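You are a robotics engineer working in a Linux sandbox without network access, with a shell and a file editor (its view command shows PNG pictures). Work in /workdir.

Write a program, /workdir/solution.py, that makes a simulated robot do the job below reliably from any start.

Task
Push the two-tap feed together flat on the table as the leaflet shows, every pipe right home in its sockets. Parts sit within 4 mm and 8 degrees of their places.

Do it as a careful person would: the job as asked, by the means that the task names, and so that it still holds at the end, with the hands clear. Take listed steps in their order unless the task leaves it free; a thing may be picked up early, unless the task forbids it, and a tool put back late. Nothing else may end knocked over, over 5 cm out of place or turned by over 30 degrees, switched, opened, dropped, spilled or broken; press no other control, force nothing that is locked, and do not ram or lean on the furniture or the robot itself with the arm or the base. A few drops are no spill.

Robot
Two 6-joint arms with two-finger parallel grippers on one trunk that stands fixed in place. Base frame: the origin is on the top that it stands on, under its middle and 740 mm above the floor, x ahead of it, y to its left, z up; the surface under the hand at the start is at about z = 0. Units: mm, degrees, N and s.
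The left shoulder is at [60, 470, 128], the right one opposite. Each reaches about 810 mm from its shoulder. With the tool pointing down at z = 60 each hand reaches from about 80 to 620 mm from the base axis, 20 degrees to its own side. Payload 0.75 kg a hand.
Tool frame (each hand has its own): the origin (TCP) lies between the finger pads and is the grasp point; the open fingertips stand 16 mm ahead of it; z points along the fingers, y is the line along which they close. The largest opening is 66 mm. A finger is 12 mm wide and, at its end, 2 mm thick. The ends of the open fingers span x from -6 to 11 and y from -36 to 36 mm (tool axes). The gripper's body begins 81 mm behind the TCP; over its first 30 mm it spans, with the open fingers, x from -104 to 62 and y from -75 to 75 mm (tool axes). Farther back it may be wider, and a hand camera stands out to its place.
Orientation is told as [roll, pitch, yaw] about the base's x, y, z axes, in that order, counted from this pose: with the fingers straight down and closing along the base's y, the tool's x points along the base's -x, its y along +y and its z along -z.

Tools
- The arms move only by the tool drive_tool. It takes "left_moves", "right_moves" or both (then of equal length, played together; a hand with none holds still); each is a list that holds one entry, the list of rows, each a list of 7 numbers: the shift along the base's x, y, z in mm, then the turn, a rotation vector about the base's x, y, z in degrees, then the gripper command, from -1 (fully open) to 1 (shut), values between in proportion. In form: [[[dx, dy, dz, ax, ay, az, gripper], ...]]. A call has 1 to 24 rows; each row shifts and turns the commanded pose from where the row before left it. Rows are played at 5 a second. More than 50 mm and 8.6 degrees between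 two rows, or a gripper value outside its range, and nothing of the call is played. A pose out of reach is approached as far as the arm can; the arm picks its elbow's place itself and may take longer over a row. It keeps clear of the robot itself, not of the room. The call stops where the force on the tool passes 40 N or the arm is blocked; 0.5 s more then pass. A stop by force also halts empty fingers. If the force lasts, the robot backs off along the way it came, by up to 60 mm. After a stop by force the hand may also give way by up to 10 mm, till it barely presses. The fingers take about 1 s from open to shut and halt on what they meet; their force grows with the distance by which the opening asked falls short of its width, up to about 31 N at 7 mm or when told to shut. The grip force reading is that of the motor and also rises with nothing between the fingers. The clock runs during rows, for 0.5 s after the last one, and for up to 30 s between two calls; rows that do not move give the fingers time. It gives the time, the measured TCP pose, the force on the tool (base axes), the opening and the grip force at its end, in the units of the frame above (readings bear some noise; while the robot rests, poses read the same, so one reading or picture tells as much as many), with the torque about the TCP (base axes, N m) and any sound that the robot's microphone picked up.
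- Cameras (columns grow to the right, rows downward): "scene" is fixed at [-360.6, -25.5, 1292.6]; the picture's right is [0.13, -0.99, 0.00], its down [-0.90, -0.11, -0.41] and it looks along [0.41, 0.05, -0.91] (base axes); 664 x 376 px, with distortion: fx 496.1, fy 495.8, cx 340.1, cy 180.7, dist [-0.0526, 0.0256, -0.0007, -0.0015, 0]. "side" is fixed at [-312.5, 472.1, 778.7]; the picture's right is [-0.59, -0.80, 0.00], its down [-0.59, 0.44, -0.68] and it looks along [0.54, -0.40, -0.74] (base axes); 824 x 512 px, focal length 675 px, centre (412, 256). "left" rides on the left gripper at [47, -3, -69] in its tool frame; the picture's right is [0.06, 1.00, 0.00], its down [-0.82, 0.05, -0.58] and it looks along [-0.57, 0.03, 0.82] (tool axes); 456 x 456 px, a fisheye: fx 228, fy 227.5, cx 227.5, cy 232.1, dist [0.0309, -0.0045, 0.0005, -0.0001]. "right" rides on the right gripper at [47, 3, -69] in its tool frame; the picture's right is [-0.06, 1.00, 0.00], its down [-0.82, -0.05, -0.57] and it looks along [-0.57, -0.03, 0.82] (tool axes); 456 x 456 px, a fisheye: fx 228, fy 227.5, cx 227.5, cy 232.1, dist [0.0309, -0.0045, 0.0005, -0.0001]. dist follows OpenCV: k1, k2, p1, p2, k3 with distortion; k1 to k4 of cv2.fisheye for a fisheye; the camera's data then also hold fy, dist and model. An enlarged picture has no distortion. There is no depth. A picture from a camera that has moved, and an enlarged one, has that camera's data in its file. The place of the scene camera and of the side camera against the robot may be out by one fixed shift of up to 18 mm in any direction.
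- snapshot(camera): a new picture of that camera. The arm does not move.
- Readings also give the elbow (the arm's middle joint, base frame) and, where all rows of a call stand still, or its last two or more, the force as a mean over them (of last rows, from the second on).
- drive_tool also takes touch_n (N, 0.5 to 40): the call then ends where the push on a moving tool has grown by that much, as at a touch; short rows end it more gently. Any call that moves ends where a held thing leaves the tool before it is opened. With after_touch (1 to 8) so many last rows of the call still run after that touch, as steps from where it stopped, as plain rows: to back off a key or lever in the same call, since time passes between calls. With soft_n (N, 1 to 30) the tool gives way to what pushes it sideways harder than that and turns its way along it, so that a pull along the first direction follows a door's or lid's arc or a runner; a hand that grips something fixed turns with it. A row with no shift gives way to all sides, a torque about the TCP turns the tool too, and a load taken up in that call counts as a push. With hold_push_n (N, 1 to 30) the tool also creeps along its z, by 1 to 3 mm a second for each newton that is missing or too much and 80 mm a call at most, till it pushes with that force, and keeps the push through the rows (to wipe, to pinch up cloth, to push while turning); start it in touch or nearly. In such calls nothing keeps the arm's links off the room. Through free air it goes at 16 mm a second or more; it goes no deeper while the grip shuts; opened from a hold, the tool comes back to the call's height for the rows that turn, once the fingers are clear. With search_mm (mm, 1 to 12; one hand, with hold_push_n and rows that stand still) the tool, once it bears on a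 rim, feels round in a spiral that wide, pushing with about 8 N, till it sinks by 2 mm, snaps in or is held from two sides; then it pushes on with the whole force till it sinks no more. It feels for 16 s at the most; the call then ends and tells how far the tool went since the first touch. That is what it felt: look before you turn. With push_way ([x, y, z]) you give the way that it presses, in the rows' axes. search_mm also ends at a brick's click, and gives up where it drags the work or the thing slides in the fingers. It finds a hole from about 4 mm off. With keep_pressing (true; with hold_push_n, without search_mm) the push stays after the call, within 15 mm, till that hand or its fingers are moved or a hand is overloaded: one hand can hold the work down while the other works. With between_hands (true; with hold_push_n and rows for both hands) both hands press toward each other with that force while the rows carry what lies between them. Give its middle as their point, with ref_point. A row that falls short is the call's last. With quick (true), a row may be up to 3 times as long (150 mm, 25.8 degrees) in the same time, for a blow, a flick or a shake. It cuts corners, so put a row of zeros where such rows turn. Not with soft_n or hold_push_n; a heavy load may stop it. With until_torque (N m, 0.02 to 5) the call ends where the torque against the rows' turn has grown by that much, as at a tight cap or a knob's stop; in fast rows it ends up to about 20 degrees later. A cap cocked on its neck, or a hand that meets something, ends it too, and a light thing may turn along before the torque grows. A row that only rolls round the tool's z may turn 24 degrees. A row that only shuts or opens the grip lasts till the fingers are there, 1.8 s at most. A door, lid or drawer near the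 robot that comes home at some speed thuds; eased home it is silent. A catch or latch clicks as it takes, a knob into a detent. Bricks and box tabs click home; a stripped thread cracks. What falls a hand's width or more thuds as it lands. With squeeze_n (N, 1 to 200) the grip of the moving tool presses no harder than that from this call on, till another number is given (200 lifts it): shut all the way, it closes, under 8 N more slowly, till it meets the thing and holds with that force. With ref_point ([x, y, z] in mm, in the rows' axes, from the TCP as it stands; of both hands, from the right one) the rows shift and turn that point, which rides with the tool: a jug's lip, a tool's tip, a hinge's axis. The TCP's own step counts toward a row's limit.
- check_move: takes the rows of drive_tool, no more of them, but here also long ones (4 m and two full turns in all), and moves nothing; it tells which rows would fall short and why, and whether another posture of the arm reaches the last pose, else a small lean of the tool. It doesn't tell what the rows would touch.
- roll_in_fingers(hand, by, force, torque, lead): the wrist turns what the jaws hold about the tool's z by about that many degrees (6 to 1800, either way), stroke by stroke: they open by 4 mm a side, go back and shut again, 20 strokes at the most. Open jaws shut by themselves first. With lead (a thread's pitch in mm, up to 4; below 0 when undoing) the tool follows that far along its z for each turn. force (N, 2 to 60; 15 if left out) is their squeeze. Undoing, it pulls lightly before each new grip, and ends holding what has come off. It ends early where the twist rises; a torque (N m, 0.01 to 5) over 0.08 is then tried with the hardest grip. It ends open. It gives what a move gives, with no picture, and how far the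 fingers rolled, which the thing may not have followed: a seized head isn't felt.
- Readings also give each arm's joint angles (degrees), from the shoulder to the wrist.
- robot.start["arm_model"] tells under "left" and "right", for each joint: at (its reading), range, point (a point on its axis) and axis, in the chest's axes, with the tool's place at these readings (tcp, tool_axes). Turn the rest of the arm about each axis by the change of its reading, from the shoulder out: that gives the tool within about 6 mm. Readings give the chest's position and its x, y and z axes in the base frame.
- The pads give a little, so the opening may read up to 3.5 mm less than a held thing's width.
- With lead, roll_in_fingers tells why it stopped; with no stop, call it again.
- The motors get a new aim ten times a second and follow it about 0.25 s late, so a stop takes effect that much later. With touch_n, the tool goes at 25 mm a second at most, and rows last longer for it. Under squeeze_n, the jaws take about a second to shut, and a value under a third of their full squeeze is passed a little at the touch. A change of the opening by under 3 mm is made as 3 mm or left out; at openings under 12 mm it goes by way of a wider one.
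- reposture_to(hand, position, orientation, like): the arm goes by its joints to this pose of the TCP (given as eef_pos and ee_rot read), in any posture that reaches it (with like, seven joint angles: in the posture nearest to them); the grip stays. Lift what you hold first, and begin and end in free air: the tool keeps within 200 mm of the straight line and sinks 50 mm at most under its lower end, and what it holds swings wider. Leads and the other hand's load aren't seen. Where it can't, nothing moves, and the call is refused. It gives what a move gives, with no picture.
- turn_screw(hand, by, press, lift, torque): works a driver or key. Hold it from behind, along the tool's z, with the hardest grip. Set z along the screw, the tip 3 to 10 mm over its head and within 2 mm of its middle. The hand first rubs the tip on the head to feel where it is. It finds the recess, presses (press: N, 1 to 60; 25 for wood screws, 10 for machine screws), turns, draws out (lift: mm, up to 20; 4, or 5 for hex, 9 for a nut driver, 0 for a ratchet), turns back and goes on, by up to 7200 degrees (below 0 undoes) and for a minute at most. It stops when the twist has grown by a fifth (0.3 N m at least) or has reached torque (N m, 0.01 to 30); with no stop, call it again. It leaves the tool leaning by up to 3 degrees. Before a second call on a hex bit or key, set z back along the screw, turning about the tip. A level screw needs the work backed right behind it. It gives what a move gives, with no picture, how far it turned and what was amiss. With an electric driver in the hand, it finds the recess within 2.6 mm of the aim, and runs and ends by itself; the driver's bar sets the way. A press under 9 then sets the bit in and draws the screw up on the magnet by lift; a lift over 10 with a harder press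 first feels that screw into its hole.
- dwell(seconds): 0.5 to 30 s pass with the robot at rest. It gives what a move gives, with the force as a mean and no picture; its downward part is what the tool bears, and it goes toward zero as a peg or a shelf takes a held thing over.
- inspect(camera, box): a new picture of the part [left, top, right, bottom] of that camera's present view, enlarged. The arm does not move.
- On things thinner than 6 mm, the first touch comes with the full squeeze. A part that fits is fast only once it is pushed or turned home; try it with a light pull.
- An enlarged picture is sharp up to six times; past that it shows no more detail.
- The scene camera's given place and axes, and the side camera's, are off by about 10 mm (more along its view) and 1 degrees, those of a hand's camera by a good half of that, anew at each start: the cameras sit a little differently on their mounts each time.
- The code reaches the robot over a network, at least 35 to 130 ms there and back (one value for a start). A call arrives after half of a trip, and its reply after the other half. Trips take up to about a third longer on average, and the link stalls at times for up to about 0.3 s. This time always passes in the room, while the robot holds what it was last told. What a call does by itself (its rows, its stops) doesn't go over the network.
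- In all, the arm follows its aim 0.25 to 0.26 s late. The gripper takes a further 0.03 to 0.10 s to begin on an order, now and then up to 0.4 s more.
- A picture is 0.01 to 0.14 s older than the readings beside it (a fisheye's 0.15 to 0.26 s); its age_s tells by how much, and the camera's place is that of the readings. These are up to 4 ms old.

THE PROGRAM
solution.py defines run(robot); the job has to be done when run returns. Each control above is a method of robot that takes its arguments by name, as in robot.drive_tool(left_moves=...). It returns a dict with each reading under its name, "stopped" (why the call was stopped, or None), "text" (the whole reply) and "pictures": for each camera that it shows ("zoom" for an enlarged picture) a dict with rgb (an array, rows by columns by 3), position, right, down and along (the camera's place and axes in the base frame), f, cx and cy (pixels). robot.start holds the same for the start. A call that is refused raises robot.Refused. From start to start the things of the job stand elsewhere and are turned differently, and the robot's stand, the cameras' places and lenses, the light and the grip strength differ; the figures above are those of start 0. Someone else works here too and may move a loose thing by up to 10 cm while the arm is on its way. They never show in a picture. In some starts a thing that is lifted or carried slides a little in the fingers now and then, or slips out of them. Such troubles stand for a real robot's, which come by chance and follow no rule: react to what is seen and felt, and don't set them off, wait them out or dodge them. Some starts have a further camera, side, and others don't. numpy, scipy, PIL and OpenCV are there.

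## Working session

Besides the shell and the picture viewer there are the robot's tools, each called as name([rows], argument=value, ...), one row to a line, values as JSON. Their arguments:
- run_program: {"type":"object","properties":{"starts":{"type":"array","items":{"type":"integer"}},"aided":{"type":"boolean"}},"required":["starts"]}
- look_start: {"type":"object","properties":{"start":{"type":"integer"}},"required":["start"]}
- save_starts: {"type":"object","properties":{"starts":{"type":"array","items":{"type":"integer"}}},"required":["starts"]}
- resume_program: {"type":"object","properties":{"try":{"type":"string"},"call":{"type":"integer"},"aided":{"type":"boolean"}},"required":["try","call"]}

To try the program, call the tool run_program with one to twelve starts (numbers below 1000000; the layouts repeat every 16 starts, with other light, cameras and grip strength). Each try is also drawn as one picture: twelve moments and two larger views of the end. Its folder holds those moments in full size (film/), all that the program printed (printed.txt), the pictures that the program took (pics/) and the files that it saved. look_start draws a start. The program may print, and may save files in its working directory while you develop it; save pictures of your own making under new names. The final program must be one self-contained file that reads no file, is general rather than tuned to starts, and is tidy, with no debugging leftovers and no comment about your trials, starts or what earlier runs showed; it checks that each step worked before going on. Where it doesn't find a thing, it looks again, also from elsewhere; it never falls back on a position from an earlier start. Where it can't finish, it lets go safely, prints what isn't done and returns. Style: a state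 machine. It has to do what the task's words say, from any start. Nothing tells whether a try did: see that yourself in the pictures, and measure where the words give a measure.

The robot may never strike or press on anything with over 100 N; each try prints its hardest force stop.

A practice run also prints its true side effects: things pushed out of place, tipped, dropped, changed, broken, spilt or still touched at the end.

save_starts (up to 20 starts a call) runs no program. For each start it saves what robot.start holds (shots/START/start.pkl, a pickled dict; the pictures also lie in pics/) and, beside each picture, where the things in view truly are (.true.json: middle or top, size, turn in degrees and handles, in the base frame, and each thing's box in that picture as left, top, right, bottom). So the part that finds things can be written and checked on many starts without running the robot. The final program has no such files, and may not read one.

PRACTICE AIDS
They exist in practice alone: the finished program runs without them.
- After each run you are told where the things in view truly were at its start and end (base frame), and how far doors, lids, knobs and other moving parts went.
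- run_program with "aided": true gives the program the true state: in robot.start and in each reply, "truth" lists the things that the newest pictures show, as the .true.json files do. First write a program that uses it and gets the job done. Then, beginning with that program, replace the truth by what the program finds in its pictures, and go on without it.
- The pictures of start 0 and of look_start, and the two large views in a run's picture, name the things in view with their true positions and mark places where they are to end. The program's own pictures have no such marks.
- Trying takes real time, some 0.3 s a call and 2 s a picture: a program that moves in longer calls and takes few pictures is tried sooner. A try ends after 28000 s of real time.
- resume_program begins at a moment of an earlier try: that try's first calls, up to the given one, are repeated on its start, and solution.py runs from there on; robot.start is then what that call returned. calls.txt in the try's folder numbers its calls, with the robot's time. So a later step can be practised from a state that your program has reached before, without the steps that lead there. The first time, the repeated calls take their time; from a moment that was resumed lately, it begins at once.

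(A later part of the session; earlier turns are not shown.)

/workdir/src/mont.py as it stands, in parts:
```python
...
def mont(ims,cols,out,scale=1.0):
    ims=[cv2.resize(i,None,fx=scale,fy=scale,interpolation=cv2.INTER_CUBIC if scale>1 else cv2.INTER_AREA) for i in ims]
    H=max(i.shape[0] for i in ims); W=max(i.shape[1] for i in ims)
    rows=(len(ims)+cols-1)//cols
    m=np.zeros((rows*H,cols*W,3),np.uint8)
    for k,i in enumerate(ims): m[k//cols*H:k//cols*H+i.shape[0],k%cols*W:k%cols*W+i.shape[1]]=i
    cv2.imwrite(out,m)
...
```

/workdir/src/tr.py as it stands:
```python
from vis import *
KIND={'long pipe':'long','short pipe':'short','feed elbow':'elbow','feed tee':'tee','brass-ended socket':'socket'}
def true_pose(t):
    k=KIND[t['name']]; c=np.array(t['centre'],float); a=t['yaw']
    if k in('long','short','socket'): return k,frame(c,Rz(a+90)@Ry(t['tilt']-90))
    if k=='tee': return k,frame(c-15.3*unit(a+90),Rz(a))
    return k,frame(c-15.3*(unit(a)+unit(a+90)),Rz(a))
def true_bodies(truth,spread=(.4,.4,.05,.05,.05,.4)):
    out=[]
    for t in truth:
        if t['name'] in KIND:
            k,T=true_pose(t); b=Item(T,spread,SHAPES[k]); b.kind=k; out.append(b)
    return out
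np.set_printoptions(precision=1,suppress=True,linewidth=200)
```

View /workdir/tmp/a.png

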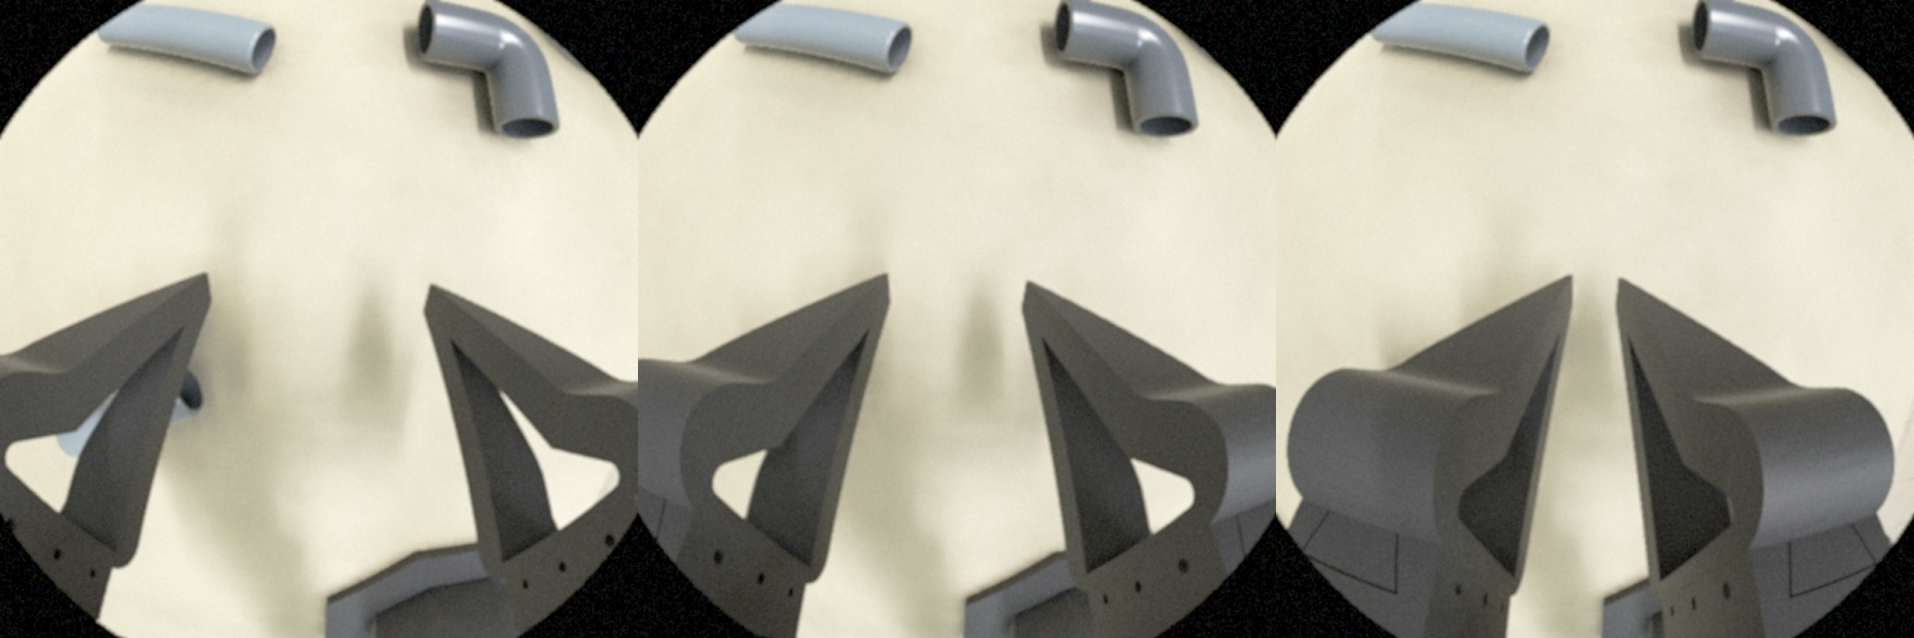

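```bash
cd /workdir; ls; ls src runs; wc -l src/*.py; cat solution.py
```

```text
pics
runs
shots
solution.py
src
start0
tmp
runs:
002_start15
003_start15
004_start15
005_start15
006_start15
007_start15
008_start15
009_start15
010_start15
011_start15

src:
__pycache__
dev.py
kin.py
mont.py
tr.py
vis.py
   54 src/dev.py
   44 src/kin.py
   11 src/mont.py
   14 src/tr.py
  188 src/vis.py
  311 total
import sys; sys.path.insert(0,'/workdir/src')
from dev import *
from tr import *
def run(robot):
    g=Rig(robot); P=robot.start['pictures']
    print(P['side']['position'],P['side']['along'])
    g.go(left=(np.array([200,200,150.]),tool_R(270,25)),right=(np.array([200,-380,260.]),tool_R(180,0)))
    g.go(left=(np.array([170,200,60.]),tool_R(270,25)))
    for v in (-1,-.6,-.2,.2,.6,1):
        g.go(grip={'left':v},still=4); g.snap('left'); print(v,g.r['left_grip_width'])
    g.go(grip={'left':-1},still=4)
    # joint steps
    out=[]
    for pose in ((np.array([170,60,50.]),tool_R(270,25)),):
        g.go(left=(np.array([170,60,100.]),tool_R(270,25)));g.go(left=pose); q0=ik('left',*g.cmd['left'])
        for j in range(6):
            for a in [.25,.5,.75,1,1.25,1.5,1.25,1,.75,.5,.25,0,-.25,-.5,-.75,-1,-1.25,-1.5,0]:
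                q=q0.copy(); q[j]+=a*(1 if j<3 else 2); g.go(left=fk('left',q)[:2],still=1)
                out.append((j,q-q0,ik('left',*g.pose('left'))-q0))
    pickle.dump(out,open('steps.pkl','wb'))
    g.go(left=(np.array([220,60,150.]),tool_R(270,0)))
    for f,l in ((270,0),(225,0),(180,0),(135,0),(180,45),(270,45),(225,-40)):
        g.go(left=(np.array([220,60,150.]),tool_R(f,l))); 
        for c in ('side','scene'): g.snap(c,box_at(P[c],np.array([220,60,150.])-100*tool_R(f,l)[:,2],260))
    g.go(left=(np.array([220,250,200.]),tool_R(225,0)))
    for c in ('side','scene'):
        g.snap(c); g.snap(c,box_at(P[c],[0,0,100],260))
        for p in ([91,82,16],[163,-108,16],[322,-193,16],[89,-222,16],[241,60,13],[6,-171,13]): g.snap(c,box_at(P[c],p,100))
    g.save()
```

```bash
cd /workdir; cat src/kin.py src/dev.py src/tr.py src/mont.py
```

```text
import numpy as np
from scipy.spatial.transform import Rotation
HANDS=('left','right')
SIDE={'left':1.0,'right':-1.0}
DOWN=np.diag([-1.0,1.0,-1.0])
def rot(v):
    return Rotation.from_rotvec(np.radians(v)).as_matrix()
def rotvec(R):
    return np.degrees(Rotation.from_matrix(R).as_rotvec())
def Rx(a): return rot([a,0,0])
def Ry(a): return rot([0,a,0])
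def Rz(a): return rot([0,0,a])
def wrap(a,p=360.0): return (a+p/2)%p-p/2
def unit(a): return np.array([np.cos(np.radians(a)),np.sin(np.radians(a)),0.0])
def tool_R(facing,lean):
    """camera side looks toward heading `facing`; fingers point forward (toward facing) by lean"""
    return Rz(facing)@Ry(-lean)@np.diag([1.0,-1.0,-1.0])
def read_pose(r,h):
    return np.array(r[h+'_eef_pos'],float), Rotation.from_euler('xyz',r[h+'_ee_rot'],degrees=True).as_matrix()@DOWN
def to_rpy(R):
    return Rotation.from_matrix(R@DOWN).as_euler('xyz',degrees=True)
R0=np.array([[0,0,1.],[0,1,0],[-1,0,0]])
UP=np.array([59.55,0,300.0]); FORE=300.0; TOOL=200.0
LIM=np.array([[-175,175],[-104,70],[2,178],[-175,175],[-105,126],[-175,175]],float)
def q6(r,h):
    q=r[h+'_joint angles']; return np.array(q[:2]+q[3:],float)
def fk(h,q):
    s=-SIDE[h]; S=np.array([60,470*SIDE[h],128.0])
    A=Rz(s*q[0]); E=S+A@Ry(q[1])@UP
    B=A@Ry(q[1]+q[2]-90); W=E+B[:,0]*FORE
    C=B@Rx(s*q[3])@Ry(q[4])@Rx(s*q[5])
    return W+C[:,0]*TOOL, C@R0, E, W
def ik(h,p,R):
    s=-SIDE[h]; S=np.array([60,470*SIDE[h],128.0])
    W=p-TOOL*R[:,2]-S
    hd=np.degrees(np.arctan2(W[1],W[0])); r=np.hypot(W[0],W[1]); d=np.hypot(r,W[2]); L=np.linalg.norm(UP)
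    c=(L*L+d*d-FORE**2)/(2*L*d)
    if abs(c)>1: return None
    el=np.arctan2(W[2],r)+np.arccos(c)
    j2=90-np.degrees(el)-np.degrees(np.arctan2(UP[0],UP[2]))
    pitch=-np.degrees(np.arctan2(W[2]-L*np.sin(el),r-L*np.cos(el)))
    M=(Rz(hd)@Ry(pitch)).T@R@R0.T
    a,b,c=Rotation.from_matrix(M).as_euler('XYX',degrees=True)
    return np.array([s*hd,j2,pitch-j2+90,s*a,b,s*c])
import sys,pickle,os
from kin import *
import cv2
np.set_printoptions(precision=1,suppress=True,linewidth=200)
class Rig:
    def __init__(s,robot,grip=None):
        s.robot=robot; s.r=robot.start
        s.cmd={h:read_pose(s.r,h) for h in HANDS}
        s.grip=grip or {h:-1.0 for h in HANDS}
        s.log=[]
    def pose(s,h): return read_pose(s.r,h)
    def rows(s,h,p,R,n,g):
        p0,R0_=s.cmd[h]
        return [list((p-p0)/n)+list(rotvec(R@R0_.T)/n)+[g]]*n
    def go(s,step=40,turn=8,grip={},still=0,**t):
        kw={k:v for k,v in t.items() if k not in HANDS}; t={k:v for k,v in t.items() if k in HANDS}
        s.grip.update(grip)
        n=1
        for h,(p,R) in t.items():
            n=max(n,int(np.ceil(np.linalg.norm(p-s.cmd[h][0])/step)),int(np.ceil(np.linalg.norm(rotvec(R@s.cmd[h][1].T))/turn)))
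        for h in grip: t.setdefault(h,s.cmd[h])
        rows={h:s.rows(h,np.array(p,float),R,n,s.grip[h])+[[0]*6+[s.grip[h]]]*still for h,(p,R) in t.items()}
        for i in range(0,n+still,24):
            s.r=s.robot.drive_tool(**{h+'_moves':[[[float(x) for x in q] for q in rows[h][i:i+24]]] for h in t},**kw)
            if s.r['stopped']:
                print('STOPPED',s.r['stopped'])
                for h in t: s.cmd[h]=s.pose(h)
                return s.r
        for h,(p,R) in t.items(): s.cmd[h]=(np.array(p,float),R)
        return s.r
    def shift(s,**t):
        return s.go(**{k:((s.cmd[k][0]+np.array(v,float),s.cmd[k][1]) if k in HANDS else v) for k,v in t.items()})
    def say(s,tag,hands=HANDS):
        r=s.r
        for h in hands:
            p,R=s.pose(h)
            print(tag,h[0],'p',p,'dp',p-s.cmd[h][0],'dR',rotvec(R@s.cmd[h][1].T),'F',np.array(r.get(h+'_mean force',r[h+'_contact_force'])),'M',r[h+'_moment'],'w',r[h+'_grip_width'],r[h+'_grip_force'])
        ex=[l for l in r['text'].split('\n') if not l.startswith(('left_','right_','t:','chest','left joints','right joints'))]
        if ex: print('   ',ex)
    def snap(s,cam,box=None):
        z=s.robot.snapshot(camera=cam) if box is None else s.robot.inspect(camera=cam,box=box)
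        pic=z['pictures']['zoom' if box else cam]
        s.truth=z.get('truth')
        s.log.append(dict(cam=cam,box=box,pic=pic,truth=s.truth,r={k:v for k,v in s.r.items() if k not in('pictures','truth')}))
        return pic
    def save(s,name='log.pkl'): pickle.dump(s.log,open(name,'wb'))
    def find(s,name,near,truth=None):
        c=[t for t in (truth or s.truth) if name in t['name']]
        return min(c,key=lambda t:np.linalg.norm(np.array(t['centre'][:2])-near[:2]))
def brief(t): return f"{t['name']} {t['centre']} yaw {t['yaw']} tilt {t['tilt']} z {t['foot_top_z']}"
def box_at(pic,p,half):
    d=np.array(p)-pic['position']; u=pic['f']*(d@pic['right'])/(d@pic['along'])+pic['cx']; v=pic['f']*(d@pic['down'])/(d@pic['along'])+pic['cy']
    w=half*pic['f']/(d@pic['along']); H,W=pic['rgb'].shape[:2]
    return [int(max(0,u-w)),int(max(0,v-w*H/W)),int(min(W,u+w)),int(min(H,v+w*H/W))]
from vis import *
KIND={'long pipe':'long','short pipe':'short','feed elbow':'elbow','feed tee':'tee','brass-ended socket':'socket'}
def true_pose(t):
    k=KIND[t['name']]; c=np.array(t['centre'],float); a=t['yaw']
    if k in('long','short','socket'): return k,frame(c,Rz(a+90)@Ry(t['tilt']-90))
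    if k=='tee': return k,frame(c-15.3*unit(a+90),Rz(a))
    return k,frame(c-15.3*(unit(a)+unit(a+90)),Rz(a))
def true_bodies(truth,spread=(.4,.4,.05,.05,.05,.4)):
    out=[]
    for t in truth:
        if t['name'] in KIND:
            k,T=true_pose(t); b=Item(T,spread,SHAPES[k]); b.kind=k; out.append(b)
    return out
np.set_printoptions(precision=1,suppress=True,linewidth=200)
import sys,cv2,numpy as np
def mont(ims,cols,out,scale=1.0):
    ims=[cv2.resize(i,None,fx=scale,fy=scale,interpolation=cv2.INTER_CUBIC if scale>1 else cv2.INTER_AREA) for i in ims]
    H=max(i.shape[0] for i in ims); W=max(i.shape[1] for i in ims)
    rows=(len(ims)+cols-1)//cols
    m=np.zeros((rows*H,cols*W,3),np.uint8)
    for k,i in enumerate(ims): m[k//cols*H:k//cols*H+i.shape[0],k%cols*W:k%cols*W+i.shape[1]]=i
    cv2.imwrite(out,m)
if __name__=='__main__':
    out,cols,scale=sys.argv[1:4]
    mont([cv2.imread(f) for f in sys.argv[4:]],int(cols),out,float(scale))
```

```bash
cd /workdir; cat src/vis.py
```

```text
from kin import *
import cv2
def frame(p=(0,0,0),R=None):
    T=np.eye(4); T[:3,3]=p
    if R is not None: T[:3,:3]=R
    return T
def flat(x,y,z,a): return frame((x,y,z),Rz(a))
def inv(T): return frame(-T[:3,:3].T@T[:3,3],T[:3,:3].T)
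def apply(T,P): return np.asarray(P,float)@T[:3,:3].T+T[:3,3]
def norm(v): return v/np.maximum(np.linalg.norm(v,axis=-1,keepdims=True),1e-9)
def heading(v): return float(np.degrees(np.arctan2(v[1],v[0])))
RP,RF,LEG,CH=13.0,16.0,46.0,1.2
EX,EY,EZ=np.eye(3)
class Shape:
    def __init__(s):
        s.tubes=[]; s.rims=[]; s._made=None
    def tube(s,a,b,r,sign=1):
        s.tubes.append((np.array(a,float),np.array(b,float),r,sign)); return s
    def rim(s,c,axis,r,s1=0,s2=90,sign=1):
        s.rims.append((np.array(c,float),np.array(axis,float),r,s1,s2,sign)); return s
    def add(s,o,T):
        for a,b,r,sg in o.tubes: s.tube(apply(T,a),apply(T,b),r,sg)
        for c,ax,*rest in o.rims: s.rim(apply(T,c),T[:3,:3]@ax,*rest)
        return s
    def made(s):
        if s._made is None:
            side=[]; rim=[]
            for k,(a,b,r,sg) in enumerate(s.tubes):
                L=np.linalg.norm(b-a); n=max(1,int(round(L/2.5)))
                for f in (np.arange(n)+.5)/n: side.append([*(a+f*(b-a)),*((b-a)/L),r,sg,k])
            for c,ax,r,s1,s2,sg in s.rims:
                e=np.cross(EZ,ax)
                for t in np.radians(np.arange(5,360,10)):
                    d=np.cos(t)*e+np.sin(t)*np.cross(ax,e)
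                    n1,n2=[np.cos(np.radians(x))*d+np.sin(np.radians(x))*ax for x in (s1,s2)]
                    rim.append([*(c+r*d),*np.cross(ax,d),*n1,*n2,sg])
            s._made=np.array(side),np.array(rim)
        return s._made
    def outline(s,c):
        side,rim=s.made()
        q,t,r=side[:,:3],side[:,3:6],side[:,6:7]
        w=c-q; w=w-t*np.sum(w*t,1,keepdims=True); D=np.linalg.norm(w,axis=1,keepdims=True); w=w/np.maximum(D,1e-6)
        k=np.minimum(r/np.maximum(D,1e-6),1); o=np.sqrt(1-k*k)*np.cross(t,w)
        N=np.vstack([k*w+o,k*w-o]); P=np.vstack([q,q])+np.vstack([r,r])*N; T=np.vstack([t,t]); S=np.tile(side[:,7],2)
        w=c-rim[:,:3]; f1=np.sum(w*rim[:,6:9],1)>0; f2=np.sum(w*rim[:,9:12],1)>0
        e=rim[f1!=f2]; n=norm(np.cross(e[:,3:6],c-e[:,:3])); n*=np.sign(np.sum(n*(e[:,6:9]+e[:,9:12]),1,keepdims=True))
        return np.vstack([P,e[:,:3]]),np.vstack([T,e[:,3:6]]),np.vstack([N,n]),np.r_[S,e[:,12]]
    def hit(s,c,rays):
        """distance along each ray to the first tube it meets"""
        A=np.array([t[0] for t in s.tubes]); B=np.array([t[1] for t in s.tubes]); r=np.array([t[2] for t in s.tubes])
        L=np.linalg.norm(B-A,axis=1); u=(B-A)/L[:,None]; o=c-A
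        ou=np.sum(o*u,1); du=rays@u.T; du=np.where(np.abs(du)<1e-9,1e-9,du)
        a=np.maximum(1-du*du,1e-9); b=rays@o.T-du*ou; cc=np.sum(o*o,1)-ou*ou-r*r
        disc=b*b-a*cc; root=np.sqrt(np.maximum(disc,0))
        e0,e1=-ou/du,(L-ou)/du
        t0=np.maximum((-b-root)/a,np.minimum(e0,e1)); t1=np.minimum((-b+root)/a,np.maximum(e0,e1))
        return np.where((disc>0)&(t0<t1)&(t1>0),t0,np.inf).min(1)
def pipe(L):
    s=Shape().tube(-(L/2-CH)*EX,(L/2-CH)*EX,RP)
    for d in (EX,-EX): s.rim((L/2-CH)*d,d,RP,0,45).rim(L/2*d,d,RP-CH,45,90)
    return s
def elbow(bend=16.0):
    s=Shape().tube(bend*EX,LEG*EX,RF).tube(bend*EY,LEG*EY,RF).rim(LEG*EX,EX,RF).rim(LEG*EY,EY,RF)
    for a in np.arange(184.5,270,9):
        q=bend*(EX+EY+unit(a)); t=unit(a+90)*2.6
        s.tube(q-t,q+t,RF)
    return s
SHAPES={'long':pipe(100),'short':pipe(70),'elbow':elbow(),
 'tee':Shape().tube(-LEG*EX,LEG*EX,RF).tube(0*EY,LEG*EY,RF).rim(LEG*EX,EX,RF).rim(-LEG*EX,-EX,RF).rim(LEG*EY,EY,RF),
 'socket':Shape().tube(-24*EX,8*EX,RF).tube(8*EX,24*EX,RF,-1).rim(-24*EX,-EX,RF).rim(24*EX,EX,RF,sign=-1)}
class Item:
    """something with a pose and a Gaussian prior on it (spread: 3 shifts mm, 3 turns deg in the axes `axes`)"""
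    def __init__(s,T,spread,shape=None,axes=None):
        s.T=T.copy(); s.T0=T.copy(); s.shape=shape
        A=np.kron(np.eye(2),np.eye(3) if axes is None else axes)
        s.prior=A@np.diag(1/np.array(spread,float)**2)@A.T
    def away(s): return np.r_[s.T[:3,3]-s.T0[:3,3],rotvec(s.T[:3,:3]@s.T0[:3,:3].T)]
    def step(s,d): s.T=frame(s.T[:3,3]+d[:3],rot(d[3:])@s.T[:3,:3])
def cam_frame(pic):
    R=np.column_stack([pic['right'],pic['down'],pic['along']])
    return frame(pic['position'],Rotation.from_matrix(R).as_matrix())
class Picture:
    def __init__(s,pic,eye=None):
        s.rgb=pic['rgb'].astype(np.float32); s.eye=eye; s.model=pic.get('model'); s.k=pic.get('dist')
        s.f=np.array([pic['f'],pic.get('fy',pic['f'])]); s.c=np.array([pic['cx'],pic['cy']])-HALF
        s.h,s.w=s.rgb.shape[:2]
        g=cv2.GaussianBlur(s.rgb,(0,0),1.0)
        s.hue=np.log((g[...,0]+g[...,1])/2+6)-np.log(g[...,2]+6); s.light=g.mean(2)
        s.ok=np.ones((s.h,s.w),np.uint8)
        if s.model=='fisheye':
            lit=cv2.morphologyEx((s.light>14).astype(np.uint8),cv2.MORPH_OPEN,np.ones((3,3)))
            v,u=np.mgrid[:s.h,:s.w]; rad=np.hypot(u-s.c[0],v-s.c[1])
            s.ok=(rad<np.percentile(rad[lit>0],99.8)-6).astype(np.uint8)
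    def project(s,P,T=None):
        T=s.eye.T if T is None else T
        q=(P-T[:3,3])@T[:3,:3]
        if s.model=='fisheye':
            r=np.maximum(np.hypot(q[...,0],q[...,1]),1e-9); t=np.arctan2(r,q[...,2]); t2=t*t; k=s.k
            xy=q[...,:2]*(t*(1+t2*(k[0]+t2*(k[1]+t2*(k[2]+t2*k[3]))))/r)[...,None]
        else:
            xy=q[...,:2]/np.maximum(q[...,2:],1e-3)
            if s.k is not None:
                x,y=xy[...,0],xy[...,1]; r2=x*x+y*y; k=s.k; g=1+r2*(k[0]+r2*(k[1]+r2*k[4]))
                xy=np.stack([x*g+2*k[2]*x*y+k[3]*(r2+2*x*x),y*g+k[2]*(r2+2*y*y)+2*k[3]*x*y],-1)
        return xy*s.f+s.c
    def sample(s,img,uv,mode=cv2.INTER_LINEAR):
        flatuv=np.clip(uv,-1e4,1e4).astype(np.float32).reshape(len(uv),-1,2)
        out=cv2.remap(img,flatuv,None,mode,borderMode=cv2.BORDER_CONSTANT)
        return out.reshape(uv.shape[:-1]+img.shape[2:])
HALF=0.0
def edge_points(pic,body,others):
    c=pic.eye.T[:3,3]
    P,T,N,S=body.shape.outline(apply(inv(body.T),c))
    R=body.T[:3,:3]; P=apply(body.T,P); T=T@R.T; N=N@R.T
    u=pic.project(P); keep=pic.sample(pic.ok,u[:,None],cv2.INTER_NEAREST)[:,0]>0
    P,T,N,S,u=P[keep],T[keep],N[keep],S[keep],u[keep]
    rays=norm(P+0.9*N-c); hit=np.full(len(P),np.inf)
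    for o in others:
        if len(P): hit=np.minimum(hit,o.shape.hit(apply(inv(o.T),c),rays@o.T[:3,:3]))
    keep=hit>np.linalg.norm(P-c,axis=1)+1.5
    P,T,N,S,u,hit=P[keep],T[keep],N[keep],S[keep],u[keep],hit[keep]
    t=norm(pic.project(P+0.1*T)-u); m=np.stack([-t[:,1],t[:,0]],1)
    k=np.sum(m*(pic.project(P+0.1*N)-u),1)*10; m*=np.sign(k)[:,None]
    return dict(P=P,N=N,S=S,u=u,t=t,m=m,k=np.maximum(np.abs(k),1e-3),free=np.isinf(hit))
def peak(score,steps):
    i=np.clip(score.argmax(1),1,score.shape[1]-2); n=np.arange(len(i))
    a,b,c=score[n,i-1],score[n,i],score[n,i+1]
    return steps[i]+np.clip(0.5*(a-c)/np.minimum(a-2*b+c,-1e-9),-1,1)*(steps[1]-steps[0]),i
from scipy.ndimage import gaussian_filter1d
def measure(pic,e,reach,fine):
    """offsets (mm) of the seen outline from the model's, and their weights"""
    px=np.maximum(reach*e['k'],2.0); top=min(float(px.max()),60)+5
    steps=np.arange(-top,top+.1,0.5 if fine else 1.0)
    uv=e['u'][:,None,None]+steps[None,:,None,None]*e['m'][:,None,None]+np.array([-1.5,0,1.5])[None,None,:,None]*e['t'][:,None,None]
    ok=pic.sample(pic.ok,uv[:,:,1],cv2.INTER_NEAREST).astype(np.float32)
    ok=gaussian_filter1d(ok,3 if fine else 2,axis=1)>0.97
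    near=np.exp(-0.5*(steps/px[:,None])**2)*(np.abs(steps)<1.5*px[:,None])*ok
    n=np.arange(len(px))
    if fine:
        prof=pic.sample(pic.rgb,uv,cv2.INTER_CUBIC).mean(2)
        g=gaussian_filter1d(prof,1.6,axis=1,order=1)-gaussian_filter1d(prof,5,axis=1,order=1)
        g=np.linalg.norm(g,axis=2)*2
        d,i=peak(g*near,steps); lo=np.clip(i[:,None]+np.arange(-1,2),0,len(steps)-1)
        sub,_=peak(np.take_along_axis(g,lo,1),np.array([-.5,0,.5])); d=steps[i]+sub
        w=np.clip((g[n,i]-2)/6,0,1)*ok[n,i]
        return d/e['k'],w
    prof=pic.sample(pic.hue,uv).mean(2); light=pic.sample(pic.light,uv[:,:,1])
    g=gaussian_filter1d(prof,1.5,axis=1,order=1)*e['S'][:,None]*np.clip((gaussian_filter1d(light,1,axis=1)-25)/25,0,1)
    d,i=peak(g*near,steps)
    return d/e['k']+0.4,np.clip((g[n,i]-0.008)/0.02,0,1)*e['free']*ok[n,i]
def fit(pics,bodies,plan=((8,0),(5,0),(3,0),(1.5,0),(0.8,1),(0.5,1)),others=()):
    items=list(bodies)+list({id(p.eye):p.eye for p in pics}.values()); at={id(x):6*i for i,x in enumerate(items)}
    for reach,fine in plan:
        rows=[];res=[];wt=[];sig=[];cut=[];who=[]; dbg=[]
        for pic in pics:
            for b in bodies:
                e=edge_points(pic,b,list(bodies)+list(others))
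                if not len(e['P']): continue
                d,w=measure(pic,e,reach,fine)
                J=np.zeros((len(d),6*len(items)))
                for x,sg in ((b,1),(pic.eye,-1)):
                    J[:,at[id(x)]:at[id(x)]+6]=sg*np.hstack([e['N'],np.radians(np.cross(e['P']-x.T[:3,3],e['N']))])
                rows.append(J);res.append(d);wt.append(w); who.append(np.where(e['free']|bool(fine),at[id(b)],-1))
                sg=np.hypot(0.5/e['k'],0.1) if fine else np.hypot(1.0/e['k'],0.5)
                sig.append(sg); cut.append(np.maximum(sg*0.7,reach*(0.15 if fine else 0.3))); dbg.append((pic,e,d,w))
        if not rows: 
            for b in bodies: b.seen=b.agree=0
            return None
        J,d,w,sig,cut,who=np.vstack(rows),*map(np.concatenate,(res,wt,sig,cut,who))
        H0=np.zeros((J.shape[1],)*2); g0=np.zeros(J.shape[1])
        for x in items:
            i=at[id(x)]; H0[i:i+6,i:i+6]=x.prior; g0[i:i+6]=-x.prior@x.away()
        dx=np.zeros(J.shape[1])
        for loose in (4,2,1,1,1):
            r=(d-J@dx)/(cut*loose); W=w/(1+r*r)**2/sig**2/4
            H=H0+(J*W[:,None]).T@J; dx=np.linalg.solve(H,g0+J.T@(W*d))
        for x in items: x.step(dx[at[id(x)]:at[id(x)]+6])
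    good=(np.abs(d-J@dx)<2*cut)&(w>0.3); C=np.linalg.inv(H)
    for x in items:
        i=at[id(x)]; x.cov=C[i:i+6,i:i+6]; x.seen=int((good&(who==i)).sum()); x.agree=x.seen/max(1,(who==i).sum())
    fit.dbg=dbg
    return C
def draw(pic,bodies,scale=2,crop=None):
    im=cv2.resize(pic.rgb.astype(np.uint8)[...,::-1],None,fx=scale,fy=scale,interpolation=cv2.INTER_CUBIC)
    for b in bodies:
        e=edge_points(pic,b,bodies)
        for u,f in zip(e['u'],e['free']): cv2.circle(im,tuple(int(round(x)) for x in ((u+.5)*scale-.5)*16),16,(0,0,255) if f else (0,255,0),-1,cv2.LINE_AA,4)
    return im
```

View /workdir/start0/pics/000_scene.png

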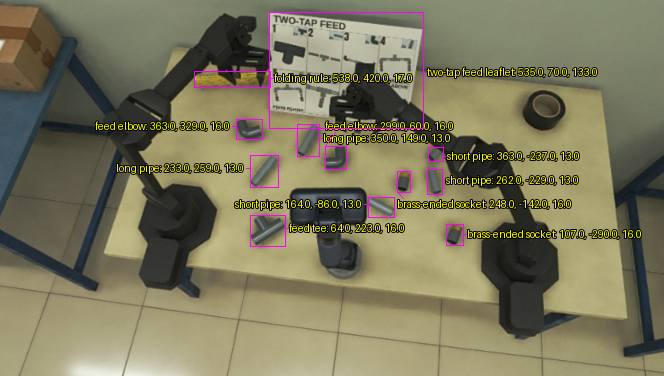

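View /workdir/start0/pics/000_side.png

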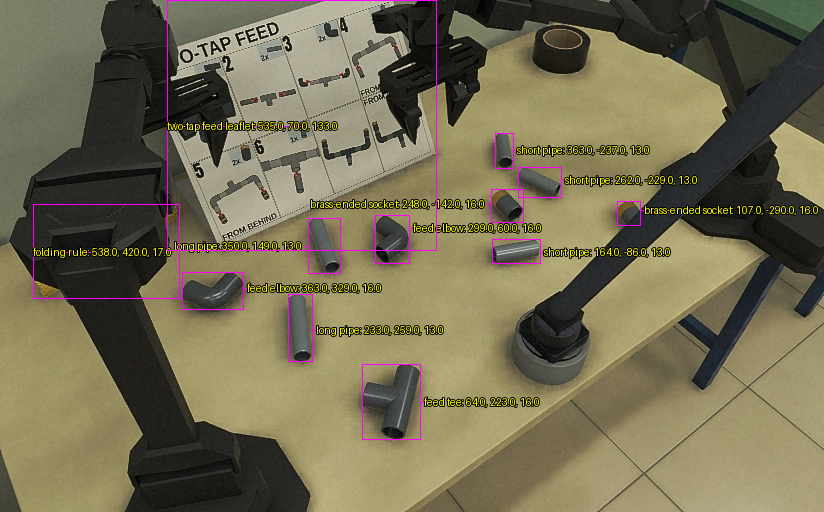

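```bash
cd /workdir; ls shots/0 shots/0/pics; python3 - <<'E'
import pickle,sys
sys.path.insert(0,'src')
from mont import *
L=pickle.load(open('runs/011_start15/log.pkl','rb'))
for i,e in enumerate(L): print(i,e['cam'],e['box'],e['pic']['rgb'].shape,round(e['pic']['f']))
mont([e['pic']['rgb'][...,::-1].copy() for e in L[22:28]],3,'tmp/a.png',0.8)
mont([e['pic']['rgb'][...,::-1].copy() for e in L[6:20:2]],3,'tmp/b.png',0.8)
E
```

```text
shots/0:
pics
start.pkl

shots/0/pics:
000_left.json
000_left.png
000_left.true.json
000_right.json
000_right.png
000_right.true.json
000_scene.json
000_scene.png
000_scene.true.json
000_side.json
000_side.png
000_side.true.json
0 left None (456, 456, 3) 228
1 left None (456, 456, 3) 228
2 left None (456, 456, 3) 228
3 left None (456, 456, 3) 228
4 left None (456, 456, 3) 228
5 left None (456, 456, 3) 228
6 side [254, 86, 578, 288] (512, 824, 3) 1407
7 scene [121, 108, 413, 273] (377, 664, 3) 1097
8 side [254, 86, 578, 288] (512, 824, 3) 1407
9 scene [121, 108, 413, 273] (377, 664, 3) 1097
10 side [254, 86, 578, 288] (512, 824, 3) 1407
11 scene [121, 108, 413, 273] (377, 664, 3) 1097
12 side [254, 86, 578, 288] (512, 824, 3) 1407
13 scene [121, 108, 413, 273] (377, 664, 3) 1097
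14 side [295, 84, 603, 275] (512, 824, 3) 1485
15 scene [97, 102, 376, 260] (377, 664, 3) 1146
16 side [238, 79, 543, 268] (512, 824, 3) 1500
17 scene [102, 147, 395, 312] (377, 664, 3) 1090
18 side [245, 125, 576, 331] (512, 824, 3) 1380
19 scene [162, 107, 444, 267] (377, 664, 3) 1137
20 side None (512, 824, 3) 555
21 side [174, 233, 490, 429] (512, 824, 3) 1448
22 side [301, 260, 407, 326] (512, 824, 3) 4307
23 side [391, 311, 503, 380] (512, 824, 3) 4084
24 side [490, 297, 600, 365] (512, 824, 3) 4158
25 side [396, 384, 517, 459] (512, 824, 3) 3780
26 side [373, 230, 475, 293] (512, 824, 3) 4485
27 side [337, 390, 459, 466] (512, 824, 3) 3740
28 scene None (376, 664, 3) 486
29 scene [257, 172, 515, 318] (377, 664, 3) 1239
30 scene [281, 245, 374, 297] (377, 664, 3) 3458
31 scene [297, 162, 383, 210] (377, 664, 3) 3754
32 scene [258, 108, 339, 154] (377, 664, 3) 3974
33 scene [348, 137, 431, 185] (377, 664, 3) 3811
34 scene [228, 206, 318, 257] (377, 664, 3) 3569
35 scene [369, 169, 456, 218] (377, 664, 3) 3688
```

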